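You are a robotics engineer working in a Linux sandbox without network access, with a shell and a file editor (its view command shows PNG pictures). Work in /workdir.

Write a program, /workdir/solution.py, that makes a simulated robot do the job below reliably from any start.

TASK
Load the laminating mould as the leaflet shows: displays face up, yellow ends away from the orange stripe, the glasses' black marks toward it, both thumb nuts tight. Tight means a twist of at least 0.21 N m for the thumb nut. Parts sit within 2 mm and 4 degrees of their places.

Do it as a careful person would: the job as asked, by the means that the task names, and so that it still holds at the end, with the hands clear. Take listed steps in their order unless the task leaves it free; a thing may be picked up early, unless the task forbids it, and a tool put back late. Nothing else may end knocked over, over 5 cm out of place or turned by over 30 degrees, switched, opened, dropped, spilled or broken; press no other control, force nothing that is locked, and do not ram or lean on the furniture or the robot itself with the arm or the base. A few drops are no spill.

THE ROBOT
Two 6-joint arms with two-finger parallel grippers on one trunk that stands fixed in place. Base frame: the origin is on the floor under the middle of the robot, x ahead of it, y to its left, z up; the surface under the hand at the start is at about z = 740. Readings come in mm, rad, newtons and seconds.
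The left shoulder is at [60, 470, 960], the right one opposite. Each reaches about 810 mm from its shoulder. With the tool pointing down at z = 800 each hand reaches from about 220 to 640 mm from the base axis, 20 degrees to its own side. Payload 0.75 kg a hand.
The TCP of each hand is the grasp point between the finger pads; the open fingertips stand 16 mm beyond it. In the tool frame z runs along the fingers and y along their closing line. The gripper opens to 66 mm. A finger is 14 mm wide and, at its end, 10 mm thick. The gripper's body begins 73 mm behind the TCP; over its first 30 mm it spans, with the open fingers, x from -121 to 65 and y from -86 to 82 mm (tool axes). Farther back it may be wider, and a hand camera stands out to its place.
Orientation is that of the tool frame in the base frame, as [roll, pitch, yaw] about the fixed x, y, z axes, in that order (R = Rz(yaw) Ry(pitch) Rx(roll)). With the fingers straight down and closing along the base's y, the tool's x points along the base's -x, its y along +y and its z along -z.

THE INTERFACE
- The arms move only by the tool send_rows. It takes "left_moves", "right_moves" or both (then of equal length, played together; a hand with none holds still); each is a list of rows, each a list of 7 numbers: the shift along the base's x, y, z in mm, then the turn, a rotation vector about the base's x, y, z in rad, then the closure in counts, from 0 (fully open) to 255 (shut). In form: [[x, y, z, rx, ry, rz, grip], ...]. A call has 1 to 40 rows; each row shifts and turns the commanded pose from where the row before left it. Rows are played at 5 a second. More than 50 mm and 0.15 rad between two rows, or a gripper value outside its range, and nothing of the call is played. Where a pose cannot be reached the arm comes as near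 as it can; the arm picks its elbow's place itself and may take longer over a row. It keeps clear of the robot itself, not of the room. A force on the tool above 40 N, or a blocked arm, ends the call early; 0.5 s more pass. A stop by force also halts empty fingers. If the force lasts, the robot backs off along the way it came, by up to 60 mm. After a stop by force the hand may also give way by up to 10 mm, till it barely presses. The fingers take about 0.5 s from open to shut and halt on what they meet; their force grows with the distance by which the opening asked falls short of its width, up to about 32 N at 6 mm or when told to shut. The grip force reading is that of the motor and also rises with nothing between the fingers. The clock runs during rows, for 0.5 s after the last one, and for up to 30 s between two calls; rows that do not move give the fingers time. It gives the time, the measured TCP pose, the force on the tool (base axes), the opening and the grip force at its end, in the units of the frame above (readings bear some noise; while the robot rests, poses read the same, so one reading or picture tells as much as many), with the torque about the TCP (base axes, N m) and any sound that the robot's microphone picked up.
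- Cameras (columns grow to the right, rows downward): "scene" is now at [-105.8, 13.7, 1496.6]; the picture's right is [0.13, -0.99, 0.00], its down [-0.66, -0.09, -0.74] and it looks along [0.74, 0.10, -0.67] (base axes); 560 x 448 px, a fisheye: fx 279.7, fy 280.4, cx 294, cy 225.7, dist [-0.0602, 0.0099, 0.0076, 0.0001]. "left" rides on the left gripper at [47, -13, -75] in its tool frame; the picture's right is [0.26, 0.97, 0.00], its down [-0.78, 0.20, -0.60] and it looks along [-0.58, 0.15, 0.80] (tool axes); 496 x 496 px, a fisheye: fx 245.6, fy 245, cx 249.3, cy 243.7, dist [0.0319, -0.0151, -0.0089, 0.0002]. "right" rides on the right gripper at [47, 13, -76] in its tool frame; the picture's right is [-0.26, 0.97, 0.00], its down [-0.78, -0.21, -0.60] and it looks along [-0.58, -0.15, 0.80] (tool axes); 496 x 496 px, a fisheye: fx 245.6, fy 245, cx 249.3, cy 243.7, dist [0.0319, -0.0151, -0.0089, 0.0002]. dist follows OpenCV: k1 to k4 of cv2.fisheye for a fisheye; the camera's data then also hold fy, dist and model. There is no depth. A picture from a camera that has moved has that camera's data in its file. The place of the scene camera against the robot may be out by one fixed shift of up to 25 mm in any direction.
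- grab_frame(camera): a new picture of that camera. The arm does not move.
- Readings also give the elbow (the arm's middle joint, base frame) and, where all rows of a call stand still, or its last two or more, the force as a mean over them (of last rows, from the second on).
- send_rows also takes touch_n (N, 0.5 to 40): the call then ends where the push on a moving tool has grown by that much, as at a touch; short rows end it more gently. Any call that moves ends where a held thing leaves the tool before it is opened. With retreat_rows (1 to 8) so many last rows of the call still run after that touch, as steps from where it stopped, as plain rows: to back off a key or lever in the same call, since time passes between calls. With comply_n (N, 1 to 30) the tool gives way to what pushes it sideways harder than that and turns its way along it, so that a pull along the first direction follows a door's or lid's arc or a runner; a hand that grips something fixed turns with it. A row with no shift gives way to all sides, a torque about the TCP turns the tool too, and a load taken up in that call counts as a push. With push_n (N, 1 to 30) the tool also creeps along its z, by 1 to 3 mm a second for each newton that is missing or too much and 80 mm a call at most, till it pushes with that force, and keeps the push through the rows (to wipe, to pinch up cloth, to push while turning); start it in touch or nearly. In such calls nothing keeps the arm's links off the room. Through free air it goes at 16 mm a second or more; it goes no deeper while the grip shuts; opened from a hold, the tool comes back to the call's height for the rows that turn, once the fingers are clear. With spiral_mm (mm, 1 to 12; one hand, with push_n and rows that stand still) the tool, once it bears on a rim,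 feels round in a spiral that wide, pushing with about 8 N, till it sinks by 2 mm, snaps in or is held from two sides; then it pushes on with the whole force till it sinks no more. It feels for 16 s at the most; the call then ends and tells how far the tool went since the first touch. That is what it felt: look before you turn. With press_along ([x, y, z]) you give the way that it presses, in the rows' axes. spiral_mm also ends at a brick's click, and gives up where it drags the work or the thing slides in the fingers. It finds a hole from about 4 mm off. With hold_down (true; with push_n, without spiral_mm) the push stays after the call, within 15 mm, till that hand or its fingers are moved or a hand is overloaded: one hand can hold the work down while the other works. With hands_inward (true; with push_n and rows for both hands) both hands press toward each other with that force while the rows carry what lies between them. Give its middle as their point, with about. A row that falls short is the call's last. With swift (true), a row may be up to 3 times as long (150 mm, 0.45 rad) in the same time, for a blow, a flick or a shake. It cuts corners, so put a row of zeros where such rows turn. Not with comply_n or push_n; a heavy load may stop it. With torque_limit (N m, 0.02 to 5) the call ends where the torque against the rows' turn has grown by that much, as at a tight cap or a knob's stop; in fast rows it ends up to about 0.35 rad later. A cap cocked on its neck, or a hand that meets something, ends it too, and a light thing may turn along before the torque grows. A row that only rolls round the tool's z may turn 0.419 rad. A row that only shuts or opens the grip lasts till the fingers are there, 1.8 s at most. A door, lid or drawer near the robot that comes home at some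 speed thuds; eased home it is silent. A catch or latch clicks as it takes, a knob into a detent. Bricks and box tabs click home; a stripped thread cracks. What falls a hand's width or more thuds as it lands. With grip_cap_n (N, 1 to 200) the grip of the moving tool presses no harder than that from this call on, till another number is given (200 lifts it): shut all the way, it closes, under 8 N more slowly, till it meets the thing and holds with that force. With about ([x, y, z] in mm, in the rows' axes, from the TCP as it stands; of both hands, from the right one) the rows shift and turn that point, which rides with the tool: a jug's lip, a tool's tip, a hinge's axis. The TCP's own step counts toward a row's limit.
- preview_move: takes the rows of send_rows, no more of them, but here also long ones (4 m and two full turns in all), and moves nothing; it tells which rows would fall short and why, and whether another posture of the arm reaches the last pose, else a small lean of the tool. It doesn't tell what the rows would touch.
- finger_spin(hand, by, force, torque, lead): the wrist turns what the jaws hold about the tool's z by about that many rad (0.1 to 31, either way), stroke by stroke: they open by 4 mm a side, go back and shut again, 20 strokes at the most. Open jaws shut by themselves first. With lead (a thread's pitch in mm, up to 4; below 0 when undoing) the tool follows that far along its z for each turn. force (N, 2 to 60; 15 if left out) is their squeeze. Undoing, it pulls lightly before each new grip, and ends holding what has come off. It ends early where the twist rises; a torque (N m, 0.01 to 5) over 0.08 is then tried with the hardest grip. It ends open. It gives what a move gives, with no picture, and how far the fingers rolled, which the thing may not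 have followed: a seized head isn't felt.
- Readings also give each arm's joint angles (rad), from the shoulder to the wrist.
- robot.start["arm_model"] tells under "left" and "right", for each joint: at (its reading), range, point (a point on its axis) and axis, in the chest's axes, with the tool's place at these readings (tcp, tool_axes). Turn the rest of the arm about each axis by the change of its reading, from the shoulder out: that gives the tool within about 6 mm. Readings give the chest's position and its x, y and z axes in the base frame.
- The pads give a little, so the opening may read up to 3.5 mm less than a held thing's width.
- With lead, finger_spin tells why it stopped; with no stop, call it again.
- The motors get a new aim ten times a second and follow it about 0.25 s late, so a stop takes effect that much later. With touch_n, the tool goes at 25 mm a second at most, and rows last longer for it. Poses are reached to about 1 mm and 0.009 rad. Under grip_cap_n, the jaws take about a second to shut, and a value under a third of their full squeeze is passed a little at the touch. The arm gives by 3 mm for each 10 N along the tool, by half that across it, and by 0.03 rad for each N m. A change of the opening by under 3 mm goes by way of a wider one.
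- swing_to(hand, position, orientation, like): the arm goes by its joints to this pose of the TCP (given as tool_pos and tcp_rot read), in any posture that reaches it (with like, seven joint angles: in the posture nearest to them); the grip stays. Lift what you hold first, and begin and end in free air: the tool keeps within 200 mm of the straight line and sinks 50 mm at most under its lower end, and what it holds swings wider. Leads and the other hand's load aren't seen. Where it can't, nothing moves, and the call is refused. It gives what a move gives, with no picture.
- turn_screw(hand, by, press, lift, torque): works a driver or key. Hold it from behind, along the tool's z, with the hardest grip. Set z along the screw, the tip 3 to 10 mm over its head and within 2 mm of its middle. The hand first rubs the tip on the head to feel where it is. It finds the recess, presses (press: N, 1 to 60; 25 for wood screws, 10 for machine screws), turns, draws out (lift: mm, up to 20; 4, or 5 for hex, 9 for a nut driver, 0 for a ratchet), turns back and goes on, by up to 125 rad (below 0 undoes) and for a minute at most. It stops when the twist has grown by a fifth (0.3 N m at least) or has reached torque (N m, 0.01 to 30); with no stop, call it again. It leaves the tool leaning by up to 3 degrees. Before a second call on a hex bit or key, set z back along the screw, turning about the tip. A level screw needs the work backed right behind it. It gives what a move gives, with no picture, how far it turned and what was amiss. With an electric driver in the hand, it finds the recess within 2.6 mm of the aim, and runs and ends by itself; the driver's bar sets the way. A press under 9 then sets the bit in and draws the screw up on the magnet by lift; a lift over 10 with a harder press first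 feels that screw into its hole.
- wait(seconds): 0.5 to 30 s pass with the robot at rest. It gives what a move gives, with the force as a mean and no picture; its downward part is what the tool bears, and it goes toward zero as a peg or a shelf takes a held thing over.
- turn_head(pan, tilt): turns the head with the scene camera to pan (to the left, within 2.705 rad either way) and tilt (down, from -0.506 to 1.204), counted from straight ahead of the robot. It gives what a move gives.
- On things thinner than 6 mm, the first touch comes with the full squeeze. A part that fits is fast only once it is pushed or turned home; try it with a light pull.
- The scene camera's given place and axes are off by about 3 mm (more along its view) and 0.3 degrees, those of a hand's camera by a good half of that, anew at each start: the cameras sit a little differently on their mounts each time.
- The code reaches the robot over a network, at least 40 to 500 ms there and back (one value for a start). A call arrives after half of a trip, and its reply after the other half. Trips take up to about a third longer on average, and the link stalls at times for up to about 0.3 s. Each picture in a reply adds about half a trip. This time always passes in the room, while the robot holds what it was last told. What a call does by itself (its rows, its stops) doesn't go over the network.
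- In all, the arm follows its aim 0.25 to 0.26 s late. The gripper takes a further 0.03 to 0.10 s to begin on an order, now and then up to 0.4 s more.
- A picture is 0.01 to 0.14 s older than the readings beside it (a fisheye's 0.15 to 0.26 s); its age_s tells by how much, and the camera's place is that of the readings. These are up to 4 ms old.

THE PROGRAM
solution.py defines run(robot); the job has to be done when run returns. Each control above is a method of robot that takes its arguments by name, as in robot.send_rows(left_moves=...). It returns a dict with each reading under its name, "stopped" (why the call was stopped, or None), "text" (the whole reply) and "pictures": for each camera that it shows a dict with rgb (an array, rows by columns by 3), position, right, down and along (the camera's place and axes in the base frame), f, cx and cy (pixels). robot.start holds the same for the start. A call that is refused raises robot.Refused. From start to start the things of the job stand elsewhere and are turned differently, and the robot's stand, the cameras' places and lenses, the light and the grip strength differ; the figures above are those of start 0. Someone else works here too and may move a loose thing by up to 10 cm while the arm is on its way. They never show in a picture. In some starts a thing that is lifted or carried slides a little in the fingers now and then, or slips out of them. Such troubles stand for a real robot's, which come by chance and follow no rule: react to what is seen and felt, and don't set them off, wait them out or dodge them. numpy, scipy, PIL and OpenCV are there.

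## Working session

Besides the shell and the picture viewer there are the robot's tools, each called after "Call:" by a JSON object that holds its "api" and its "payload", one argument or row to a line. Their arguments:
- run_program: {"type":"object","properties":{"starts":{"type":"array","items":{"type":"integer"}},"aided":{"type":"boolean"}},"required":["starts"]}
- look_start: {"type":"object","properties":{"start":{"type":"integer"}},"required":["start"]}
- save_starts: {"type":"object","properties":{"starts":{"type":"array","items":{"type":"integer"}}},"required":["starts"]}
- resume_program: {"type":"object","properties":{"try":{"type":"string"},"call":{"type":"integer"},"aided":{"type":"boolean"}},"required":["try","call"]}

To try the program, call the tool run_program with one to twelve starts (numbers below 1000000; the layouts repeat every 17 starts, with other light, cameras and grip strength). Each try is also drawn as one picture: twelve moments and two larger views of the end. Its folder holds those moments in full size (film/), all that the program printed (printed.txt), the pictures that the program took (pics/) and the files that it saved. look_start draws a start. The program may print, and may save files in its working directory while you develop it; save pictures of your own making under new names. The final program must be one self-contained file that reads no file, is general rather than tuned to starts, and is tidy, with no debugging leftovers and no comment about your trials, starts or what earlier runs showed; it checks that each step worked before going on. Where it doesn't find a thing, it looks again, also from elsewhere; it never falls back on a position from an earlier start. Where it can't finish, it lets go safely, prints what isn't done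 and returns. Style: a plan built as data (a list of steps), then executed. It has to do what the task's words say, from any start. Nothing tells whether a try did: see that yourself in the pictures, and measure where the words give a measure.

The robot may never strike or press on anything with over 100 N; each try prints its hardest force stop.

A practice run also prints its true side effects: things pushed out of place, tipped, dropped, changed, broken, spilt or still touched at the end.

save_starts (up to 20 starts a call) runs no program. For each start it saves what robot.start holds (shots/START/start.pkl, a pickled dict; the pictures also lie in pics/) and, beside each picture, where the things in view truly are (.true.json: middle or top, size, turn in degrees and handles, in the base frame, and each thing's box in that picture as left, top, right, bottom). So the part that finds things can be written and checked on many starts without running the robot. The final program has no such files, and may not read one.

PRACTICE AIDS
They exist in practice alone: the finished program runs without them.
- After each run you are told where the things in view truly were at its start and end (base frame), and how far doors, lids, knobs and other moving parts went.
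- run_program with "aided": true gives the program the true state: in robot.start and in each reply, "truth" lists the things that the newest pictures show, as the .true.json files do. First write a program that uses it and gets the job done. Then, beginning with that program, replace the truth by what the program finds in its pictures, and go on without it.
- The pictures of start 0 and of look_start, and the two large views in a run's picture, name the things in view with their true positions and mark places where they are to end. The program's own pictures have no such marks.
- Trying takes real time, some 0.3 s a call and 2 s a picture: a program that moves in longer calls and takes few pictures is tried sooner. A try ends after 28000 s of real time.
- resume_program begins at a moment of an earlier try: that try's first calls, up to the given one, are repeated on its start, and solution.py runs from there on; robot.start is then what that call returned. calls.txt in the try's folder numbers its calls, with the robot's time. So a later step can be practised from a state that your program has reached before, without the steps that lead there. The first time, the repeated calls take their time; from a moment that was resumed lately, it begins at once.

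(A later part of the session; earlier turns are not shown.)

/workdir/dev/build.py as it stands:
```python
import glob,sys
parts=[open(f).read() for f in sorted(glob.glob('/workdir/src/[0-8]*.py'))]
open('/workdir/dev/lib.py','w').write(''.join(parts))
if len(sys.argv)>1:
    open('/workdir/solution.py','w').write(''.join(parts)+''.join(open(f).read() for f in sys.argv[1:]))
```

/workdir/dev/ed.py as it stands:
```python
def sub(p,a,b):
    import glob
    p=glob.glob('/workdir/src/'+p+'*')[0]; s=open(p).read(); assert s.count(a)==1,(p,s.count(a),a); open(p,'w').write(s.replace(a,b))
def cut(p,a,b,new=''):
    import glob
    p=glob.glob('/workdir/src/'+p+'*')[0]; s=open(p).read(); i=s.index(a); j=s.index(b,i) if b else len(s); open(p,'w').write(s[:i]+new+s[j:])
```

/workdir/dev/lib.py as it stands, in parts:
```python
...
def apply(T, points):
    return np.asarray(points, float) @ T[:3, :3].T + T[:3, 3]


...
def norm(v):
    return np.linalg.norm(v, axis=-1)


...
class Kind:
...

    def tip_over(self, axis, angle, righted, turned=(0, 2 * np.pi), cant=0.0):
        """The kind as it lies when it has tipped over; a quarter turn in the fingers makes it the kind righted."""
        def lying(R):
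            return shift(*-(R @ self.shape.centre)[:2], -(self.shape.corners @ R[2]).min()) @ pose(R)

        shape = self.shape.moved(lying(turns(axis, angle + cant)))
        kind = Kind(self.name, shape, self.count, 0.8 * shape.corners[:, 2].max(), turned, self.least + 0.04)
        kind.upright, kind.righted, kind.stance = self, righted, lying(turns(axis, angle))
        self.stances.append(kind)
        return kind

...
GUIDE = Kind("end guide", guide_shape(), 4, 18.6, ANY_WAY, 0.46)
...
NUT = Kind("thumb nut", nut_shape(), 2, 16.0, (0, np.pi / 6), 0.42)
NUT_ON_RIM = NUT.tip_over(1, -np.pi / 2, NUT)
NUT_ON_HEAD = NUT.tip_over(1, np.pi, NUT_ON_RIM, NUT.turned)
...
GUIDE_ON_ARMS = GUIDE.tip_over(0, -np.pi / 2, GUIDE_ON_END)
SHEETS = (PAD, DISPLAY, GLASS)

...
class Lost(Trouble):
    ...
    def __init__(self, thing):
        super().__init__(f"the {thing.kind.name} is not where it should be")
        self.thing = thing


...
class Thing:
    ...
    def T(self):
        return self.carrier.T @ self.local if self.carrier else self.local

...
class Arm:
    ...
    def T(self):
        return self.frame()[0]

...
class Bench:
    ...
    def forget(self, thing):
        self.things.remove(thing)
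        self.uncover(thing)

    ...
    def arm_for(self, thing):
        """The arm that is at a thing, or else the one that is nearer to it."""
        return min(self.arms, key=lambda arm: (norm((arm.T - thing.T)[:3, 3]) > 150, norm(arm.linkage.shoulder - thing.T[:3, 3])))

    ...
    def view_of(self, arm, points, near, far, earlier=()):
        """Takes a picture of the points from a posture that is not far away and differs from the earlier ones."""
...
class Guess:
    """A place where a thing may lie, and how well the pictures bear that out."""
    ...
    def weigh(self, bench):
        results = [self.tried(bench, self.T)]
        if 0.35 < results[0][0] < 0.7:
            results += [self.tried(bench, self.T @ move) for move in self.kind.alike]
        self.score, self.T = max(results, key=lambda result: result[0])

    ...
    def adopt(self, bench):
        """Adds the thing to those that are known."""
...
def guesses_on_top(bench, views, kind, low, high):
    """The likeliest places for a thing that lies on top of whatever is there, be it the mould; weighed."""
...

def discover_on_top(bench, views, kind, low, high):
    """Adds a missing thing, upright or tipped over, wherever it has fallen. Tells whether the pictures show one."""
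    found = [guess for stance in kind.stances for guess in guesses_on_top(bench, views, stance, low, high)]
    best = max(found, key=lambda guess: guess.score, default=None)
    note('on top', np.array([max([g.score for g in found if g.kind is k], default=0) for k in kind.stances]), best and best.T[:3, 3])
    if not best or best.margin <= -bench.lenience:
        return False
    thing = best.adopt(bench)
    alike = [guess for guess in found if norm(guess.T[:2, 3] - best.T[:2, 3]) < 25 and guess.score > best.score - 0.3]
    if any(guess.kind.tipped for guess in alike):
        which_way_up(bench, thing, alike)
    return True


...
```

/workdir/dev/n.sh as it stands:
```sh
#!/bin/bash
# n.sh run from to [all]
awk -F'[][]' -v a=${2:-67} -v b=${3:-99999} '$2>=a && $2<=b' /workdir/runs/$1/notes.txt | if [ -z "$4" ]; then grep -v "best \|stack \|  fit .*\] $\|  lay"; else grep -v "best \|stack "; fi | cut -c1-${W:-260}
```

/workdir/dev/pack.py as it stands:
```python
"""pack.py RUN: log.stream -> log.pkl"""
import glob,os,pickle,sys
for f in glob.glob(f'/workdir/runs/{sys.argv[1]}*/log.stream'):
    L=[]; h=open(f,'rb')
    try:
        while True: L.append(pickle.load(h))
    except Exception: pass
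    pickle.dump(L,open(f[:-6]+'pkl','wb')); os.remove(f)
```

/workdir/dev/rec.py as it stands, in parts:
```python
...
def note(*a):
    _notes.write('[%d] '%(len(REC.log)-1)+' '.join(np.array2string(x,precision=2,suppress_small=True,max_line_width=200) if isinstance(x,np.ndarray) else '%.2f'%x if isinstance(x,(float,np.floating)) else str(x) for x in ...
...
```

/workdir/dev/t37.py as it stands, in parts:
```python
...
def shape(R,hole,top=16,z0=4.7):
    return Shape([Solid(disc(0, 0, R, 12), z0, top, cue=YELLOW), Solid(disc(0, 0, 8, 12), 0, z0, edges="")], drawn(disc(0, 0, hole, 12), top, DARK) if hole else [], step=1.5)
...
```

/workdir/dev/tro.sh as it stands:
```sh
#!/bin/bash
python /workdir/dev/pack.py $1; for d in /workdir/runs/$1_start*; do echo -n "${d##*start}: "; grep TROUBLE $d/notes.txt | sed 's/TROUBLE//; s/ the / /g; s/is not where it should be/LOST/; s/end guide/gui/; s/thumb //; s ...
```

```bash
cd /workdir/dev && python pack.py 026; for s in 2 6 8 10 12 15; do echo == $s; grep -E " X (target|found|upright|TROUBLE|not)|way up|MOVE.* None" ../runs/026_start$s/notes.txt | sed 's/ X / /; s/\.0//g; s/  */ /g; s/up [0-9.]* h [0-9.]*//; s/\. / /g; s/TROUBLE/T!/; s/is not where it should be/LOST/' | cut -d' ' -f2- | tr '\n' ';' | cut -c1-1300; echo; done
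```

```text
== 2
T! outer the fingers missed the end guide;target nut2 ;way up [(0, 0.53), (0, 0.75), (1, 0.23), (2, 0.72)];found nut0 [ 394.25 -2722 739.75] [399, -273, 748] t180;upright [399, -273, 748] t180;target ide4 ;way up [(0, 0.7), (0, 0.63), (0, 0.63), (0, 0.63), (0, 0.63), (0, 0.63), (2, 0.34), (2, 0.31), (3, 0.39), (3, 0.48), (3, 0.39), (4, 0.36)];found ide0 [ 472.81 -302.27 7408] [477, -311, 751] t0;upright [477, -311, 751] t0;not taken;T! outer the end guide LOST;not taken;

== 6
target nut2 ;way up [(0, 0.17), (1, 0.56), (1, 0.63), (1, 0.56), (1, 0.56), (2, 0.16), (2, 0.18), (2, 0.18)];found nut1 [ 4036 -509.74 739.66] [402, -509, 754] t90;target ide2 ;way up [(0, 0.45), (0, 0.45), (2, 0.37), (3, 0.8), (4, 0.45)];found ide3 [ 489.21 -3548 740 ] [490, -353, 752] t164;upright [466, -353, 751] t0;target nut1 ;way up [(0, 0.76), (1, 0.18), (2, 0.55)];found nut0 [ 438.64 -171.32 7401] [439, -171, 748] t0;upright [439, -171, 748] t0;target ide3 ;way up [(0, 0.46), (0, 0.67), (2, 0.5), (2, 0.44), (3, 0.81)];found ide3 [ 503.73 -272.68 740.11] [504, -272, 752] t164;upright [534, -330, 751] t0;target nut2 ;way up [(0, 0.43), (0, 0.44), (0, 0.75), (1, 0.21), (1, 0.17), (2, 0.31), (2, 0.37)];found nut0 [456.79 -50.3 743.37] [461, -51, 751] t26;upright [461, -51, 751] t26;target ide4 ;way up [(0, 0.78), (0, 0.67), (0, 0.67), (0, 0.78), (2, 0.32), (2, 0.32), (3, 0.48), (3, 0.44)];found ide0 [ 403.54 -297.29 740.13] [399, -292, 751] t0;upright [399, -292, 751] t0;

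== 8
target ide2 ;way up [(0, 0.19), (2, 0.66), (2, 0.66), (2, 0.66), (2, 0.66), (2, 0.66), (3, 0.31), (3, 0.31), (4, 0.47), (4, 0.47), (4, 0.47), (4, 0.47)];found ide2 [ 391.14 -416.67 740 ] [390, -418, 754] t90;upright [422, -388, 751] t0;target nut1 ;found nut1 [ 408.1 -298.25 739.84] [407, -299, 754] t90;upright [507, -358, 748] t0;target ide3 ;way up [(0, 0.25), (0, 0.25), (2, 0.41), (2, 0.42), (2, 0.41), (4, 0.75), (4, 0.64), (4, 0.76), (4, 0.76), (4, 0.64)];found ide4 [ 324.54 -463 740.11] [323, -463, 754] t90;upright [449, -391, 751] t0;target nut2 ;T! one thumb nut is not to be found;target ide4 ;way up [(0, 0.72), (0, 0.65), (0, 0.65), (0, 0.65), (2, 0.31), (3, 0.43), (3, 0.62)];found ide0 [ 465.94 -3521 740 ] [468, -360, 751] t0;upright [468, -360, 751] t0;target nut2 ;T! one thumb nut is not to be found;

== 10
target ide3 ;found ide0 [ 280.11 -362.12 739.98] [277, -356, 751] t0;upright [277, -356, 751] t0;target nut2 ;way up [(0, 0.77), (1, 0.19), (1, 0.18), (2, 0.81)];found nut2 [ 467.76 -417.6 739.91] [465, -419, 748] t180;upright [448, -352, 748] t0;target ide4 ;way up [(0, 0.24), (0, 0.25), (0, 0.24), (0, 0.25), (0, 0.24), (0, 0.24), (0, 0.24), (0, 0.24), (2, 0.43), (2, 0.5), (2, 0.63), (2, 0.5), (2, 0.63), (3, 0.25), (3, 0.32), (3, 0.25), (3, 0.32), (3, 0.26), (4, 0.52), (4, 0.54), (4, 0.54), (4, 0.52), (4, 0.49), (4, 0.52)];found ide2 [ 3674 -311.3 7406] [365, -313, 754] t90;upright [308, -267, 751] t0;target nut2 ;T! one thumb nut is not to be found;target ide2 ;way up [(0, 0.25), (0, 0.25), (0, 0.25), (0, 0.25), (0, 0.25), (0, 0.25), (2, 0.64), (2, 0.63), (2, 0.64), (2, 0.55), (2, 0.55), (2, 0.55), (4, 0.46), (4, 0.58), (4, 0.46), (4, 0.46)];found ide2 [ 354.98 -3244 739.99] [352, -326, 754] t90;T! the end guide LOST;way up [(0, 0.77), (0, 0.66), (0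, 0.77), (0, 0.77), (0, 0.77), (3, 0.48), (3, 0.48)];found ide0 [ 344.44 -289.57 7407] [348, -288, 751] t0;upright [348, -288, 751] t0;target nut1 ;way up [(0, 0.78), (1, 0.17), (1, 0.23), (1, 0.19), (2, 0.82)];found nut0 [ 476.74 -318.27 739.68] [474, -321, 748] t180;upright [474, -321, 748] t180;

== 12
target nut1 ;way up [(0, 0.73), (1, 0.21), (1, 0.16), (1, 0.18), (1, 0.22), (1, 0.21), (2, 0.8)];found nut2 [ 328.75 -247.19 739.94] [328, -245, 748] t180;T! outer the fingers missed the end guide;target nut2 ;way up [(0, 0.36), (1, 0.32), (1, 0.21), (1, 0.37)];found nut0 [ 516.39 -265.68 744.6 ] [510, -256, 756] t127;upright [510, -256, 756] t127;target ide4 ;way up [(0, 0.75), (0, 0.69), (0, 0.69), (2, 0.39), (3, 0.44), (3, 0.56), (3, 0.44), (3, 0.44), (4, 0.35)];found ide0 [ 361.21 -128.63 7402] [354, -129, 751] t0;upright [354, -129, 751] t0;target nut2 ;T! one thumb nut is not to be found;target ide2 ;way up [(0, 0.42), (0, 0.37), (0, 0.36), (0, 0.42), (0, 0.42), (2, 0.46), (2, 0.47), (3, 0.83), (3, 0.82), (3, 0.82)];found ide3 [ 410.5 -318.75 739.88] [410, -316, 752] t164;upright [362, -335, 751] t0;

== 15
target ide2 ;way up [(0, 0.74), (0, 0.62), (0, 0.63), (0, 0.63), (0, 0.74), (0, 0.74), (0, 0.74), (0, 0.63), (2, 0.38), (3, 0.49), (3, 0.49), (3, 0.49), (4, 0.44)];found ide0 [ 332.62 -273.78 739.98] [327, -267, 751] t0;upright [327, -267, 751] t0;target nut1 ;way up [(1, 0.14), (1, 0.29), (2, 0.58)];found nut2 [ 518.23 -106.76 744.24] [515, -106, 748] t0;T! the end guide LOST;way up [(0, 0.78), (0, 0.5), (0, 0.64), (2, 0.38), (2, 0.36), (2, 0.37), (3, 0.47), (3, 0.41), (3, 0.59), (4, 0.25)];
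```

```bash
cd /workdir/runs && for d in 02[0135]_start*; do awk -v d=$d '/MOVE/{m=$3 $4} /left the tool/{l=1} /TROUBLE the (thumb nut|end guide) is not where/{printf "%s %s %s %s slip=%d -> ", d,$1,$5,m,l; w=1; l=0; next} /TROUBLE/{l=0} w&&/on top/{sub(/.*on top/,""); print; w=0}' $d/notes.txt; done | sed 's/_start/_/' | cut -c1-170; grep -n "LOW, HIGH =\|^LOW\|^BACK" ../src/*
```

```text
020_17 [70] guide gui(288,-280,0.2)R0.0/0.1 slip=0 -> 020_start17 [644] nut nut(350,52,50.7)LH0.0/2.0 slip=1 -> 020_start20 [157] guide gui(664,-92,-0.1)R1.4/3.5 slip=0 -
023_41 [396] nut nut(340,-28,53.2)RH0.0/2.2 slip=0 ->  [0.66 0.66] [364.64  46.08 781.01]
023_46 [76] guide gui(315,-188,29.7)RH0.0/0.1 slip=1 ->  [0.71 0.72 0.25 0.34 0.22 0.22 0.18 0.17 0.21 0.16 0.17] [ 315.   -136.89  740.01]
025_53 [111] guide gui(390,-292,0.0)R0.0/0.4 slip=0 ->  [0.69 0.19 0.19 0.7  0.29] [ 293.12 -271.53  739.  ]
025_54 [114] guide gui(503,-122,0.1)R0.0/2.2 slip=0 ->  [0.64 0.22 0.36 0.47 0.24] [ 429.42 -111.89  739.98]
025_57 [424] nut nut(539,-367,21.8)RH0.0/0.2 slip=1 ->  [0.61 0.27 0.47] [ 535.85 -367.41  739.96]
../src/10_math.py:13:LOW, HIGH = np.array([240.0, -520.0]), np.array([760.0, 560.0])     # corners of the table's working part
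../src/10_math.py:14:BACK = np.array([600.0, -900.0]), np.array([900.0, 600.0])          # those of the part where the leaflets stand
```

```bash
cd /workdir/runs && for d in 02[0135]_start*; do awk -v d=$d '/MOVE/{m=substr($3,1,3)} /left the tool/{printf "%s ", m}' $d/notes.txt; done | tr ' ' '\n' | sort | uniq -c | tr '\n' ' '; ls -d 02[0135]_start* | wc -l;  for d in 02[0135]_start*; do awk '/in hand/{print m} /MOVE/{m=substr($3,1,3)}' $d/notes.txt; done | sort | uniq -c | tr '\n' ' '
```

```text
     10 dis       9 gla       1 gui       6 nut       6 pad       3 pla 38
    108 dis      95 gla     154 gui      91 nut      88 pad      41 pla 
```

```bash
cd /workdir/runs && for d in 02[0135]_start*; do awk -v d=$d '/MOVE/{m=$3; if(w){print " next", $3, $4; w=0}} /left the tool/&&m~/^nut/{printf "%s %s %s row%s", d,$1,m,$6; w=1} w&&/on top/{s=$0; sub(/.*on top/,"",s); printf " top%s", s} w&&/to be found/{print " NOTFOUND"; w=0}' $d/notes.txt; done | sed 's/_start/_/; s/  */ /g' | cut -c1-220
```

```text
020_17 [644] nut(350,52,50.7)LH rowrow NOTFOUND
020_24 [404] nut(591,-235,-0.6)R* rowrow next nut(590,-235,-0.7)R 0.7/2.9
021_27 [725] nut(309,-14,63.6)LH rowrow021_start33 [738] nut(339,6,64.1)LH rowrow023_start40 [408] nut(312,8,64.4)LH rowrow top [0.69] [343.84 58.12 782.19] next nut(343,57,43.1)L 0.0/0.0
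025_57 [424] nut(539,-367,21.8)RH rowrow top [0.61 0.27 0.47] [ 535.85 -367.41 739.96] next nut(536,-367,-0.1)R 0.0/0.2
```

```bash
cd /workdir/dev && export OMP_NUM_THREADS=1 OPENBLAS_NUM_THREADS=1 && cat > p.py <<'EOF'
from ed import *
cut('62','def discover_on_top',None,'''def look_closer(bench, guesses):
    """Weighs the guesses about a thing that may have tipped over by close pictures, and gives the best one."""
    thing, views, earlier, twins = guesses[0].adopt(bench), [], [], (NUT, NUT_ON_HEAD)
    arm = bench.arm_for(thing)
    try:
        for _ in range(3):
            views.append(bench.view_of(arm, apply(thing.T, thing.shape.corners), 120, 170, earlier))
            earlier.append(arm.q)
    finally:
        bench.forget(thing)
    guesses = [Guess(kind, guess.T, views, on_top=True) for guess in guesses for kind in (twins if guess.kind in twins else [guess.kind])]
    for guess in guesses:
        guess.weigh(bench)
    note('way up', *['%d:%.2f' % (k, max(g.score for g in guesses if g.kind is s)) for k, s in enumerate(thing.kind.upright.stances) if s in [g.kind for g in guesses]])
    return max(guesses, key=lambda guess: guess.margin)


def discover_on_top(bench, views, kind, low, high):
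    """Adds a missing thing, upright or tipped over, wherever it has fallen. Tells whether the pictures show one."""
    found = sorted((guess for stance in kind.stances for guess in guesses_on_top(bench, views, stance, low, high)), key=lambda guess: -guess.score)
    note('on top', np.array([max([g.score for g in found if g.kind is k], default=0) for k in kind.stances]), found and found[0].T[:3, 3])
    if not found or found[0].margin <= -bench.lenience:
        return False
    best = found[0]
    if kind in (NUT, GUIDE):
        best = look_closer(bench, [guess for guess in found if norm(guess.T[:2, 3] - best.T[:2, 3]) < 25 and guess.score > best.score - 0.3])
    return bool(best.margin > -bench.lenience and best.adopt(bench))
''')
sub('25','turned=(0, 2 * np.pi), cant=0.0):','least, turned=(0, 2 * np.pi), cant=0.0):')
sub('25','turned, self.least + 0.04)','turned, least)')
cut('25','NUT_ON_RIM =','SHEETS =','''NUT_ON_RIM = NUT.tip_over(1, -np.pi / 2, NUT, 0.44)
NUT_ON_HEAD = NUT.tip_over(1, np.pi, NUT_ON_RIM, 0.35, NUT.turned)
GUIDE_ON_END = GUIDE.tip_over(1, -np.pi / 2, GUIDE, 0.5)
GUIDE_ON_BACK = GUIDE.tip_over(0, np.pi / 2, GUIDE_ON_END, 0.5)
GUIDE_ON_HEAD = GUIDE.tip_over(0, np.pi, GUIDE_ON_END, 0.5, cant=-0.28)
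GUIDE_ON_ARMS = GUIDE.tip_over(0, -np.pi / 2, GUIDE_ON_END, 0.5)
''')
EOF
python p.py; grep -E " X |TROUBLE" ../runs/026_start2/notes.txt | head -8 | cut -c1-150; W=140 ./n.sh 026_start2 67 82 all | head -20;  W=140 ./n.sh 026_start12 100 160 | grep -B8 "outer" | head -14
```

```text
[75] X TROUBLE outer the fingers missed the end guide
[84] X target nut2 up 0.61 h 149.52
[145] X found nut0 [ 394.25 -272.02  739.75] [399.0, -273.0, 748.0] t180
[145] X upright [399.0, -273.0, 748.0] t180
[156] X target ide4 up 0.87 h 52.21
[171] X found ide0 [ 472.81 -302.27  740.08] [477.0, -311.0, 751.0] t0
[171] X upright [477.0, -311.0, 751.0] t0
[171] X not taken
[67]   fit end guide share 0.72 sup 523 cost 4.15 [ 0.24  0.8  -0.29 -0.11 -0.03 -0.34] 
[67]   fit end guide share 0.73 sup 323 cost 0.09 [ 0.02 -0.31 -0.06 -0.02  0.03 -0.02] 
[67]   fit end guide share 0.81 sup 250 cost 1.65 [ 0.62  0.01  0.14  0.21  0.02 -0.02] 
[69]   fit end guide share 0.66 sup 462 cost 1.41 [ 0.28 -0.05 -0.6  -0.06  0.09 -0.  ] 
[71] settled 0.78
[72] !! send_rows None ["right hand out of reach, approached as far as the arm can: row 2 (row 2: the arm would meet the robot's body; short
[72] down 0 [-11.06  -0.51  -8.49  -0.2   -0.    -0.16] [-1.4, -2.7, 2.4]
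[72] closed 33.80 0.00 [-11.06  -0.51  -8.49  -0.2   -0.    -0.16]
[75] X TROUBLE outer the fingers missed the end guide
[77]   fit thumb nut share 0.77 sup 237 cost 4.36 [ 0.56  0.62 -0.49  0.06 -0.2   1.46] 
[77]   fit glass share 0.92 sup 300 cost 0.52 [-0.61  0.33  0.49 -0.18 -0.08 -0.07] 
[77]   fit end guide share 0.98 sup 48 cost 0.36 [ 0.11 -0.2   0.02 -0.    0.    0.02] BAD
[77]   fit thumb nut share 0.85 sup 150 cost 4.60 [ 5.75  1.12 -3.65  0.   -0.11  0.34] 
[79]   fit thumb nut share 0.64 sup 216 cost 6.65 [ 1.72  0.9  -0.56  0.08 -0.28  0.46] 
[80] settled 0.99
[81] down 0 [-1.14  0.98 -0.77  0.   -0.04  0.  ] [-1.1, -0.3, 0.1]
[82] closed 27.20 12.50 [-3.05  0.67 -0.9  -0.12 -0.32 -0.18]
```

```bash
cd /workdir/dev && export OMP_NUM_THREADS=1 OPENBLAS_NUM_THREADS=1 && python build.py rec.py && python -c "import lib" && rm -rf ../cache/src_027 && cp -r ../src ../cache/src_027
```

```text
(no output)
```

Call:
{"api": "run_program", "payload": {
  "starts": [60,61,62,63,64,65,66,67,70,71],
  "aided": true
}}

```text
start 60: the program ran to its end; ended at 1719 s after 609 calls; force stops 0; side effects: none; picture: runs/027_start60/film.png
truly, at the start (base frame, mm): laminating mould middle [330.0, 25.0, 766.0], turned -90.0 degrees; end guide middle [356.0, -130.0, 751.0], turned -167.0 degrees; end guide middle [614.0, -266.0, 751.0], turned -65.0 degrees; end guide middle [332.0, -204.0, 751.0], turned -34.0 degrees; end guide middle [488.0, -180.0, 751.0], turned -103.0 degrees; silicone pad middle [587.0, 439.0, 744.0], turned -142.0 degrees; silicone pad middle [588.0, 271.0, 751.0], turned -126.0 degrees; bare display middle [499.0, -49.0, 754.0], turned 75.0 degrees; bare display middle [571.0, -7.0, 752.0], turned -124.0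 degrees; cover glass middle [521.0, -61.0, 752.0], turned -122.0 degrees; cover glass middle [519.0, 30.0, 754.0], turned 99.0 degrees; press plate middle [331.0, 316.0, 759.0], turned -81.0 degrees; thumb nut middle [627.0, -115.0, 748.0], turned 129.0 degrees; thumb nut middle [398.0, -309.0, 748.0], turned 85.0 degrees; sheet rest middle [522.0, 148.0, 745.0], turned -92.0 degrees; battery cell middle [295.0, -405.0, 743.0], turned -84.0 degrees
truly, at the end (base frame, mm): laminating mould middle [329.0, 25.0, 766.0], turned -90.0 degrees; end guide middle [266.0, 73.0, 765.0], turned 90.0 degrees; end guide middle [393.0, 73.0, 765.0], turned -90.0 degrees; end guide middle [266.0, -23.0, 765.0], turned 90.0 degrees; end guide middle [393.0, -24.0, 765.0], turned -90.0 degrees; press plate middle [330.0, 25.0, 790.0], turned -90.0 degrees; thumb nut middle [330.0, 129.0, 789.0], turned -43.0 degrees; thumb nut middle [329.0, -79.0, 789.0], turned -55.0 degrees; battery cell middle [295.0, -470.0, 743.0], turned -90.0 degrees; earpiece middle [375.0, -470.0, 743.0], turned -96.0 degrees; battery cell middle [295.0, -405.0, 743.0], turned -84.0 degrees; front camera middle [455.0, -470.0, 743.0], turned -90.0 degrees; main board middle [385.0, -405.0, 743.0], turned -90.0 degrees; wide camera middle [455.0, -415.0, 744.0], turned -90.0 degrees; parts rest middle [535.0, -600.0, 745.0], turned -90.0 degrees; zoom camera middle [455.0, -365.0, 744.0], turned -90.0 degrees

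start 61: the program ran to its end; ended at 1590 s after 565 calls; force stops 0; side effects: none; picture: runs/027_start61/film.png
truly, at the start (base frame, mm): laminating mould middle [357.0, 35.0, 766.0], turned -87.0 degrees; end guide middle [317.0, -313.0, 751.0], turned 102.0 degrees; end guide middle [351.0, -174.0, 751.0], turned 96.0 degrees; end guide middle [520.0, -137.0, 751.0], turned -179.0 degrees; end guide middle [516.0, -297.0, 751.0], turned 121.0 degrees; silicone pad middle [545.0, 394.0, 753.0], turned -95.0 degrees; silicone pad middle [612.0, 291.0, 750.0], turned 76.0 degrees; bare display middle [591.0, 6.0, 749.0], turned -33.0 degrees; bare display middle [593.0, 164.0, 751.0], turned 119.0 degrees; cover glass middle [637.0, 261.0, 741.0], turned -174.0 degrees; cover glass middle [597.0, 137.0, 749.0], turned -106.0 degrees; press plate middle [356.0, 308.0, 759.0], turned 90.0 degrees; thumb nut middle [614.0, -208.0, 748.0], turned 105.0 degrees; thumb nut middle [446.0, -250.0, 748.0], turned 121.0 degrees; sheet rest middle [533.0, 170.0, 745.0], turned -93.0 degrees; battery cell middle [345.0, -405.0, 743.0], turned -84.0 degrees
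truly, at the end (base frame, mm): laminating mould middle [357.0, 35.0, 766.0], turned -87.0 degrees; end guide middle [296.0, -17.0, 765.0], turned 93.0 degrees; end guide middle [290.0, 79.0, 765.0], turned 93.0 degrees; end guide middle [417.0, 86.0, 765.0], turned -87.0 degrees; end guide middle [423.0, -10.0, 765.0], turned -87.0 degrees; press plate middle [356.0, 34.0, 790.0], turned 93.0 degrees; thumb nut middle [350.0, 139.0, 789.0], turned 47.0 degrees; thumb nut middle [363.0, -69.0, 789.0], turned -150.0 degrees; battery cell middle [345.0, -470.0, 743.0], turned -90.0 degrees; earpiece middle [425.0, -470.0, 743.0], turned -96.0 degrees; battery cell middle [345.0, -405.0, 743.0], turned -84.0 degrees; main board middle [435.0, -405.0, 743.0], turned -90.0 degrees; front camera middle [505.0, -470.0, 743.0], turned -90.0 degrees; wide camera middle [505.0, -415.0, 744.0], turned -90.0 degrees; parts rest middle [585.0, -600.0, 745.0], turned -90.0 degrees; zoom camera middle [505.0, -365.0, 744.0], turned -90.0 degrees

start 62: the program ran to its end; ended at 1682 s after 589 calls; force stops 0; side effects: none; picture: runs/027_start62/film.png
truly, at the start (base frame, mm): laminating mould middle [366.0, 38.0, 766.0], turned -90.0 degrees; end guide middle [628.0, -338.0, 751.0], turned -59.0 degrees; end guide middle [492.0, -167.0, 751.0], turned 108.0 degrees; end guide middle [398.0, -281.0, 751.0], turned 117.0 degrees; end guide middle [301.0, -269.0, 751.0], turned -1.0 degrees; silicone pad middle [648.0, 418.0, 748.0], turned -92.0 degrees; silicone pad middle [618.0, 283.0, 752.0], turned 101.0 degrees; bare display middle [580.0, -46.0, 752.0], turned -4.0 degrees; bare display middle [515.0, 151.0, 752.0], turned -174.0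 degrees; cover glass middle [646.0, 224.0, 750.0], turned 92.0 degrees; cover glass middle [610.0, 36.0, 751.0], turned 97.0 degrees; press plate middle [395.0, 299.0, 759.0], turned -88.0 degrees; thumb nut middle [683.0, -178.0, 748.0], turned -105.0 degrees; thumb nut middle [329.0, -162.0, 748.0], turned -158.0 degrees; sheet rest middle [563.0, 150.0, 745.0], turned -90.0 degrees
truly, at the end (base frame, mm): laminating mould middle [366.0, 38.0, 766.0], turned -89.0 degrees; end guide middle [302.0, 85.0, 765.0], turned 90.0 degrees; end guide middle [429.0, 86.0, 765.0], turned -89.0 degrees; end guide middle [430.0, -9.0, 765.0], turned -89.0 degrees; end guide middle [303.0, -11.0, 765.0], turned 91.0 degrees; press plate middle [367.0, 38.0, 790.0], turned -89.0 degrees; thumb nut middle [365.0, 142.0, 789.0], turned -159.0 degrees; thumb nut middle [367.0, -66.0, 789.0], turned 34.0 degrees; battery cell middle [345.0, -470.0, 743.0], turned -90.0 degrees; earpiece middle [425.0, -470.0, 743.0], turned -96.0 degrees; battery cell middle [345.0, -405.0, 743.0], turned -84.0 degrees; main board middle [435.0, -405.0, 743.0], turned -90.0 degrees; wide camera middle [505.0, -415.0, 744.0], turned -90.0 degrees; parts rest middle [585.0, -600.0, 745.0], turned -90.0 degrees; zoom camera middle [505.0, -365.0, 744.0], turned -90.0 degrees

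start 63: the program ran to its end; ended at 2473 s after 914 calls; force stops 0; side effects: none; picture: runs/027_start63/film.png
truly, at the start (base frame, mm): laminating mould middle [365.0, 31.0, 766.0], turned -91.0 degrees; end guide middle [314.0, -183.0, 751.0], turned -179.0 degrees; end guide middle [408.0, -301.0, 751.0], turned -50.0 degrees; end guide middle [410.0, -184.0, 751.0], turned 82.0 degrees; end guide middle [541.0, -284.0, 751.0], turned 127.0 degrees; silicone pad middle [554.0, 403.0, 750.0], turned 79.0 degrees; silicone pad middle [631.0, 293.0, 751.0], turned 80.0 degrees; bare display middle [516.0, 220.0, 750.0], turned 70.0 degrees; bare display middle [625.0, 67.0, 752.0], turned 49.0 degrees; cover glass middle [585.0, 60.0, 754.0], turned -7.0 degrees; cover glass middle [657.0, -89.0, 743.0], turned -176.0 degrees; press plate middle [335.0, 326.0, 759.0], turned -104.0 degrees; thumb nut middle [672.0, -256.0, 748.0], turned -114.0 degrees; thumb nut middle [493.0, -206.0, 748.0], turned -158.0 degrees; sheet rest middle [575.0, 149.0, 745.0], turned -89.0 degrees; battery cell middle [345.0, -405.0, 743.0], turned -84.0 degrees
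truly, at the end (base frame, mm): laminating mould middle [365.0, 30.0, 766.0], turned -91.0 degrees; end guide middle [301.0, -16.0, 765.0], turned 89.0 degrees; end guide middle [428.0, -19.0, 765.0], turned -91.0 degrees; end guide middle [288.0, 80.0, 765.0], turned -91.0 degrees; end guide middle [429.0, 77.0, 765.0], turned -91.0 degrees; press plate middle [365.0, 31.0, 790.0], turned -91.0 degrees; thumb nut middle [366.0, 134.0, 789.0], turned -163.0 degrees; thumb nut middle [363.0, -74.0, 789.0], turned 66.0 degrees; battery cell middle [345.0, -470.0, 743.0], turned -90.0 degrees; earpiece middle [425.0, -470.0, 743.0], turned -96.0 degrees; battery cell middle [345.0, -405.0, 743.0], turned -84.0 degrees; main board middle [435.0, -405.0, 743.0], turned -90.0 degrees; wide camera middle [505.0, -415.0, 744.0], turned -90.0 degrees; parts rest middle [585.0, -600.0, 745.0], turned -90.0 degrees; zoom camera middle [505.0, -365.0, 744.0], turned -90.0 degrees

start 64: the program ran to its end; ended at 1785 s after 613 calls; force stops 0; side effects: none; picture: runs/027_start64/film.png
truly, at the start (base frame, mm): laminating mould middle [327.0, 70.0, 766.0], turned -88.0 degrees; end guide middle [303.0, -110.0, 751.0], turned -84.0 degrees; end guide middle [315.0, -231.0, 751.0], turned 177.0 degrees; end guide middle [571.0, -116.0, 751.0], turned 141.0 degrees; end guide middle [515.0, -217.0, 751.0], turned -56.0 degrees; silicone pad middle [569.0, 427.0, 753.0], turned 87.0 degrees; silicone pad middle [517.0, 338.0, 753.0], turned -92.0 degrees; bare display middle [549.0, 4.0, 750.0], turned -97.0 degrees; bare display middle [507.0, 121.0, 752.0], turned -64.0 degrees; cover glass middle [501.0, 229.0, 752.0], turned 45.0 degrees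; cover glass middle [503.0, 18.0, 754.0], turned 97.0 degrees; press plate middle [295.0, 372.0, 759.0], turned -83.0 degrees; thumb nut middle [616.0, 161.0, 748.0], turned 149.0 degrees; thumb nut middle [483.0, -130.0, 748.0], turned 144.0 degrees; sheet rest middle [508.0, 204.0, 745.0], turned -94.0 degrees; zoom camera middle [455.0, -315.0, 744.0], turned -90.0 degrees
truly, at the end (base frame, mm): laminating mould middle [325.0, 71.0, 766.0], turned -87.0 degrees; end guide middle [387.0, 122.0, 765.0], turned -87.0 degrees; end guide middle [264.0, 20.0, 765.0], turned 93.0 degrees; end guide middle [391.0, 26.0, 765.0], turned -87.0 degrees; end guide middle [259.0, 116.0, 765.0], turned 93.0 degrees; press plate middle [326.0, 71.0, 790.0], turned 93.0 degrees; thumb nut middle [320.0, 175.0, 789.0], turned 145.0 degrees; thumb nut middle [330.0, -33.0, 789.0], turned 54.0 degrees; battery cell middle [295.0, -420.0, 743.0], turned -90.0 degrees; earpiece middle [375.0, -420.0, 743.0], turned -96.0 degrees; battery cell middle [295.0, -355.0, 743.0], turned -84.0 degrees; front camera middle [455.0, -420.0, 743.0], turned -90.0 degrees; parts rest middle [535.0, -550.0, 745.0], turned -90.0 degrees; main board middle [385.0, -355.0, 743.0], turned -90.0 degrees; wide camera middle [455.0, -365.0, 744.0], turned -90.0 degrees; zoom camera middle [455.0, -315.0, 744.0], turned -90.0 degrees

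start 65: the program ran to its end; ended at 2124 s after 713 calls; force stops 0; side effects: none; picture: runs/027_start65/film.png
truly, at the start (base frame, mm): laminating mould middle [369.0, -74.0, 766.0], turned -90.0 degrees; end guide middle [310.0, -410.0, 751.0], turned -123.0 degrees; end guide middle [432.0, -388.0, 751.0], turned -61.0 degrees; end guide middle [463.0, -290.0, 751.0], turned 28.0 degrees; end guide middle [580.0, -288.0, 751.0], turned -8.0 degrees; silicone pad middle [535.0, 256.0, 753.0], turned -85.0 degrees; silicone pad middle [626.0, 196.0, 749.0], turned 153.0 degrees; bare display middle [632.0, 63.0, 749.0], turned -100.0 degrees; bare display middle [573.0, -78.0, 753.0], turned 29.0 degrees; cover glass middle [636.0, -402.0, 741.0], turned -155.0 degrees; cover glass middle [570.0, -142.0, 752.0], turned 30.0 degrees; press plate middle [353.0, 202.0, 759.0], turned -89.0 degrees; thumb nut middle [717.0, -263.0, 748.0], turned -143.0 degrees; thumb nut middle [367.0, -287.0, 748.0], turned -49.0 degrees; sheet rest middle [561.0, 32.0, 745.0], turned -83.0 degrees; battery cell middle [345.0, -505.0, 743.0], turned -84.0 degrees
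truly, at the end (base frame, mm): laminating mould middle [368.0, -74.0, 766.0], turned -90.0 degrees; end guide middle [304.0, -122.0, 765.0], turned 90.0 degrees; end guide middle [290.0, -26.0, 765.0], turned -90.0 degrees; end guide middle [431.0, -121.0, 765.0], turned -90.0 degrees; end guide middle [431.0, -26.0, 765.0], turned -90.0 degrees; press plate middle [367.0, -74.0, 791.0], turned 90.0 degrees; thumb nut middle [367.0, 30.0, 790.0], turned 20.0 degrees; thumb nut middle [368.0, -178.0, 789.0], turned 32.0 degrees; battery cell middle [345.0, -570.0, 743.0], turned -90.0 degrees; battery cell middle [345.0, -505.0, 743.0], turned -84.0 degrees; main board middle [435.0, -505.0, 743.0], turned -90.0 degrees; copper shield lid middle [585.0, -642.0, 753.0], turned -90.0 degrees; parts rest middle [585.0, -700.0, 745.0], turned -90.0 degrees

start 66: the program ran to its end; ended at 1843 s after 631 calls; force stops 0; side effects: none; picture: runs/027_start66/film.png
truly, at the start (base frame, mm): laminating mould middle [371.0, 37.0, 766.0], turned -95.0 degrees; end guide middle [446.0, -258.0, 751.0], turned -152.0 degrees; end guide middle [325.0, -144.0, 751.0], turned 22.0 degrees; end guide middle [532.0, -280.0, 751.0], turned 84.0 degrees; end guide middle [507.0, -148.0, 751.0], turned -102.0 degrees; silicone pad middle [544.0, 401.0, 753.0], turned 104.0 degrees; silicone pad middle [555.0, 320.0, 755.0], turned 88.0 degrees; bare display middle [605.0, -27.0, 753.0], turned 52.0 degrees; bare display middle [657.0, 162.0, 747.0], turned 2.0 degrees; cover glass middle [639.0, 314.0, 750.0], turned -10.0 degrees; cover glass middle [583.0, 4.0, 752.0], turned -25.0 degrees; press plate middle [382.0, 336.0, 759.0], turned -94.0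 degrees; thumb nut middle [421.0, -159.0, 748.0], turned -125.0 degrees; thumb nut middle [652.0, -144.0, 748.0], turned -175.0 degrees; sheet rest middle [585.0, 176.0, 745.0], turned -90.0 degrees; battery cell middle [345.0, -470.0, 743.0], turned -90.0 degrees
truly, at the end (base frame, mm): laminating mould middle [371.0, 37.0, 766.0], turned -95.0 degrees; end guide middle [311.0, 90.0, 765.0], turned 85.0 degrees; end guide middle [304.0, -5.0, 765.0], turned 85.0 degrees; end guide middle [431.0, -15.0, 765.0], turned -95.0 degrees; end guide middle [438.0, 80.0, 765.0], turned -95.0 degrees; press plate middle [372.0, 36.0, 790.0], turned 86.0 degrees; thumb nut middle [363.0, -66.0, 789.0], turned -118.0 degrees; thumb nut middle [379.0, 141.0, 789.0], turned -177.0 degrees; battery cell middle [345.0, -470.0, 743.0], turned -90.0 degrees; earpiece middle [425.0, -470.0, 743.0], turned -96.0 degrees; battery cell middle [345.0, -405.0, 743.0], turned -84.0 degrees; main board middle [435.0, -405.0, 743.0], turned -90.0 degrees; wide camera middle [505.0, -415.0, 744.0], turned -90.0 degrees; parts rest middle [585.0, -600.0, 745.0], turned -90.0 degrees; zoom camera middle [505.0, -365.0, 744.0], turned -90.0 degrees

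start 67: the program ran to its end; ended at 1461 s after 506 calls; force stops 0; side effects: none; picture: runs/027_start67/film.png
truly, at the start (base frame, mm): laminating mould middle [380.0, 25.0, 766.0], turned -90.0 degrees; end guide middle [301.0, -177.0, 751.0], turned 169.0 degrees; end guide middle [443.0, -147.0, 751.0], turned 22.0 degrees; end guide middle [589.0, -216.0, 751.0], turned 75.0 degrees; end guide middle [507.0, -272.0, 751.0], turned 117.0 degrees; silicone pad middle [609.0, 433.0, 745.0], turned 90.0 degrees; silicone pad middle [547.0, 72.0, 755.0], turned -21.0 degrees; bare display middle [627.0, -35.0, 752.0], turned -174.0 degrees; bare display middle [636.0, 186.0, 750.0], turned 118.0 degrees; cover glass middle [562.0, 147.0, 753.0], turned -178.0 degrees; cover glass middle [632.0, 110.0, 752.0], turned -106.0 degrees; press plate middle [386.0, 325.0, 759.0], turned 108.0 degrees; thumb nut middle [651.0, -225.0, 748.0], turned -133.0 degrees; thumb nut middle [440.0, -209.0, 748.0], turned -83.0 degrees; sheet rest middle [576.0, 156.0, 745.0], turned -88.0 degrees; battery cell middle [345.0, -405.0, 743.0], turned -84.0 degrees
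truly, at the end (base frame, mm): laminating mould middle [379.0, 25.0, 766.0], turned -89.0 degrees; end guide middle [316.0, -24.0, 765.0], turned 90.0 degrees; end guide middle [443.0, -23.0, 765.0], turned -90.0 degrees; end guide middle [315.0, 72.0, 765.0], turned 91.0 degrees; end guide middle [442.0, 74.0, 765.0], turned -89.0 degrees; silicone pad middle [379.0, -23.0, 766.0], turned 90.0 degrees; cover glass middle [379.0, 73.0, 770.0], turned -89.0 degrees; cover glass middle [380.0, -23.0, 770.0], turned -90.0 degrees; press plate middle [380.0, 25.0, 790.0], turned -89.0 degrees; thumb nut middle [378.0, 129.0, 789.0], turned 77.0 degrees; thumb nut middle [380.0, -79.0, 789.0], turned -124.0 degrees; battery cell middle [345.0, -470.0, 743.0], turned -90.0 degrees; earpiece middle [425.0, -470.0, 743.0], turned -96.0 degrees; battery cell middle [345.0, -405.0, 743.0], turned -84.0 degrees; main board middle [435.0, -405.0, 743.0], turned -90.0 degrees; front camera middle [505.0, -470.0, 743.0], turned -90.0 degrees

start 70: the program ran to its end; ended at 1822 s after 559 calls; force stops 0; side effects: none; picture: runs/027_start70/film.png
truly, at the start (base frame, mm): laminating mould middle [364.0, 21.0, 766.0], turned -93.0 degrees; end guide middle [422.0, -205.0, 751.0], turned -1.0 degrees; end guide middle [317.0, -197.0, 751.0], turned 159.0 degrees; end guide middle [563.0, -282.0, 751.0], turned 143.0 degrees; end guide middle [392.0, -288.0, 751.0], turned -147.0 degrees; silicone pad middle [526.0, 388.0, 753.0], turned 87.0 degrees; silicone pad middle [648.0, 302.0, 749.0], turned 153.0 degrees; bare display middle [525.0, 31.0, 752.0], turned 165.0 degrees; bare display middle [615.0, 4.0, 752.0], turned -36.0 degrees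; cover glass middle [545.0, 285.0, 752.0], turned -77.0 degrees; cover glass middle [590.0, -83.0, 752.0], turned 88.0 degrees; press plate middle [328.0, 329.0, 759.0], turned -92.0 degrees; thumb nut middle [481.0, -153.0, 748.0], turned 51.0 degrees; thumb nut middle [621.0, -151.0, 748.0], turned 45.0 degrees; battery cell middle [345.0, -405.0, 743.0], turned -84.0 degrees; sheet rest middle [563.0, 150.0, 745.0], turned -90.0 degrees
truly, at the end (base frame, mm): laminating mould middle [363.0, 21.0, 766.0], turned -93.0 degrees; end guide middle [424.0, -29.0, 765.0], turned -93.0 degrees; end guide middle [297.0, -23.0, 765.0], turned 88.0 degrees; end guide middle [429.0, 67.0, 765.0], turned -93.0 degrees; end guide middle [302.0, 72.0, 765.0], turned 87.0 degrees; press plate middle [363.0, 22.0, 791.0], turned 87.0 degrees; thumb nut middle [358.0, -82.0, 789.0], turned 46.0 degrees; thumb nut middle [368.0, 125.0, 790.0], turned -73.0 degrees; battery cell middle [345.0, -470.0, 743.0], turned -90.0 degrees; earpiece middle [425.0, -470.0, 743.0], turned -96.0 degrees; battery cell middle [345.0, -405.0, 743.0], turned -84.0 degrees; main board middle [435.0, -405.0, 743.0], turned -90.0 degrees; wide camera middle [505.0, -415.0, 744.0], turned -90.0 degrees; parts rest middle [585.0, -600.0, 745.0], turned -90.0 degrees; zoom camera middle [505.0, -365.0, 744.0], turned -90.0 degrees

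start 71: the program ran to its end; ended at 1843 s after 603 calls; force stops 0; side effects: none; picture: runs/027_start71/film.png
truly, at the start (base frame, mm): laminating mould middle [357.0, 159.0, 766.0], turned -85.0 degrees; end guide middle [335.0, -58.0, 751.0], turned 91.0 degrees; end guide middle [353.0, -213.0, 751.0], turned 153.0 degrees; end guide middle [503.0, -117.0, 751.0], turned 151.0 degrees; end guide middle [658.0, -86.0, 751.0], turned -125.0 degrees; silicone pad middle [555.0, 492.0, 750.0], turned 63.0 degrees; silicone pad middle [633.0, 365.0, 750.0], turned -112.0 degrees; bare display middle [557.0, 87.0, 754.0], turned -77.0 degrees; bare display middle [623.0, 244.0, 750.0], turned 122.0 degrees; cover glass middle [618.0, 196.0, 752.0], turned 171.0 degrees; cover glass middle [563.0, 108.0, 752.0], turned -26.0 degrees; press plate middle [375.0, 439.0, 759.0], turned -75.0 degrees; thumb nut middle [489.0, -213.0, 748.0], turned -97.0 degrees; thumb nut middle [435.0, -46.0, 748.0], turned -46.0 degrees; battery cell middle [345.0, -305.0, 743.0], turned -84.0 degrees; zoom camera middle [505.0, -265.0, 744.0], turned -90.0 degrees
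truly, at the end (base frame, mm): laminating mould middle [355.0, 159.0, 766.0], turned -85.0 degrees; end guide middle [288.0, 201.0, 765.0], turned 95.0 degrees; end guide middle [296.0, 106.0, 765.0], turned 95.0 degrees; end guide middle [415.0, 212.0, 765.0], turned -85.0 degrees; end guide middle [423.0, 116.0, 765.0], turned -85.0 degrees; press plate middle [355.0, 159.0, 791.0], turned 95.0 degrees; thumb nut middle [346.0, 263.0, 790.0], turned 152.0 degrees; thumb nut middle [364.0, 55.0, 789.0], turned 72.0 degrees; battery cell middle [345.0, -370.0, 743.0], turned -90.0 degrees; earpiece middle [425.0, -370.0, 743.0], turned -96.0 degrees; battery cell middle [345.0, -305.0, 743.0], turned -84.0 degrees; parts rest middle [585.0, -500.0, 745.0], turned -90.0 degrees; front camera middle [505.0, -370.0, 743.0], turned -90.0 degrees; main board middle [435.0, -305.0, 743.0], turned -90.0 degrees
```

```bash
cd /workdir/dev && export OMP_NUM_THREADS=1 OPENBLAS_NUM_THREADS=1 && ./tro.sh 027 | cut -c1-330; for s in 63 65; do echo == $s; grep "best end guide" ../runs/027_start$s/notes.txt | cut -c1-150; W=140 ./n.sh 027_start$s 64 175 | grep -E "MOVE gui.*H|seat end|in hand" | cut -c1-110 | head -16; done
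```

```text
60: [71] gui LOST;[219] display LOST;

61: [134] gui LOST;

62: [275] display unseated;

63: [95] gui LOST;[174] pad LOST;3x[287] display unseated;3x[484] no hand gets at glass;

64: [121] gui LOST;[257] glass LOST;[404] nut LOST;

65: [112] gui LOST;[250] display unseated;3x[344] glass unseated;[384] miss glass;

66: 2x[252] display LOST;[400] nut LOST;

67: 
70: [237] display LOST;[297] glass unseated;

71: [129] gui LOST;

== 63
[65] best end guide 0 0.75 [ 535.41 -289.73  739.96] [0.75 0.67 0.68 0.74 0.24 0.52 0.35 0.03 0.61 0.27 0.24 0.28]
[65] best end guide 0 0.74 [ 413.62 -297.73  740.  ] [0.67 0.68 0.74 0.24 0.52 0.35 0.03 0.61 0.27 0.24 0.28]
[65] best end guide 0 0.68 [ 313.97 -191.13  740.05] [0.67 0.68 0.24 0.52 0.35 0.03 0.61 0.27 0.24 0.28]
[65] best end guide 0 0.67 [ 403.4  -183.59  740.01] [0.67 0.24 0.14 0.35 0.03 0.61 0.27 0.24 0.28]
[75] in hand 13.20 [-0.23 -0.33 -0.87 -0.62  0.13  0.04] 0.00
[75] MOVE gui(314,-192,27.6)RH 0.0/0.1 r-0.01 p0,0,8 =(295,-18,14)
[85] seat end guide [ 0.33 -0.44 -0.04 -2.42 -0.54 -0.07] [0.61 0.59]
[114] in hand 13.20 [-0.91 -0.39  0.19 -1.36  0.75 -0.63] 0.00
[114] MOVE gui(331,-148,27.5)RH 0.0/0.2 l0.14 r0.02 p-6,0,8 =(296,77,14)
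[124] seat end guide [-0.07 -0.35 -0.15 -0.9   0.24  0.  ] [0.36 0.11]
[133] in hand 13.30 [ 0.34  0.16 -0.41  1.12 -0.24 -0.4 ] 0.00
[133] MOVE gui(413,-298,28.4)RH 0.0/0.3 r0.02 p0,0,8 =(435,-20,14)
[142] seat end guide [ 0.63  0.72 -0.21  1.04 -0.66  0.96] [1.52 0.59]
[144] seat end guide [ 0.65  0.5  -0.03  1.01 -0.57  0.89] [1.31 0.71]
[153] in hand 13.20 [ 0.6  -0.24 -1.51 -0.53  0.44  0.18] 0.00
[153] MOVE gui(536,-288,25.7)RH 0.0/1.1 l-0.46 p5,0,12 =(436,75,13)
[163] seat end guide [ 0.36  0.01 -0.51  0.27 -0.34  0.17] [ 0.4 -0.2]
[173] in hand 57.40 [ 0.28  1.65 -0.62  0.49 -0.47  0.4 ] 0.00
== 65
[64] best end guide 0 0.74 [ 435.   -387.95  740.05] [0.67 0.74 0.69 0.67 0.43 0.54 0.21 0.16 0.05 0.18 0.04 0.  ]
[64] best end guide 0 0.69 [ 456.32 -286.88  740.06] [0.67 0.69 0.67 0.34 0.54 0.21 0.16 0.05 0.18 0.04 0.  ]
[64] best end guide 0 0.67 [ 311.45 -416.57  740.02] [0.67 0.67 0.34 0.54 0.21 0.16 0.05 0.18 0.04 0.  ]
[64] best end guide 0 0.67 [ 578.66 -284.43  740.12] [0.67 0.34 0.54 0.21 0.16 0.05 0.18 0.04 0.  ]
[75] in hand 13.30 [-1.8   0.07 -0.13  1.55  0.15 -0.41] 0.00
[75] MOVE gui(458,-286,27.1)RH 0.0/0.1 r0.03 p1,0,8 =(438,-124,14)
[85] seat end guide [ 0.68  0.79  0.85  1.17 -1.32  0.2 ] [1.15 2.12]
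[87] seat end guide [ 0.46  0.83  0.17  1.03 -0.91  0.38] [1.18 1.13]
[96] in hand 13.20 [-0.04  0.96  0.92  2.65 -0.2   0.07] 0.00
[96] MOVE gui(313,-412,31.5)RH 0.0/0.2 r0.05 p0,0,7 =(297,-124,13)
[106] seat end guide [-0.35 -0.11 -0.96 -0.67 -0.16  0.05] [ 0.4  -0.78]
[131] in hand 13.10 [-1.13  0.04 -1.18 -0.22  0.67  0.15] 0.00
[131] MOVE gui(515,-373,25.9)RH 0.0/0.3 l0.01 p1,0,9 =(297,-27,13)
[141] seat end guide [-0.81  0.79 -1.7   1.03  0.73  0.29] [ 1.33 -0.86]
[151] in hand 13.40 [ 0.12 -0.19  0.12 -0.11  0.49  0.  ] 0.00
[151] MOVE gui(579,-283,24.3)RH 0.0/0.3 p0,0,7 =(438,-28,13)
[161] seat end guide [ 0.56 -0.29 -0.46 -0.72 -0.03 -0.1 ] [ 0.7  -0.35]
[170] in hand 57.40 [-0.31  0.52  5.31 -0.09  0.07  0.06] 0.00
```

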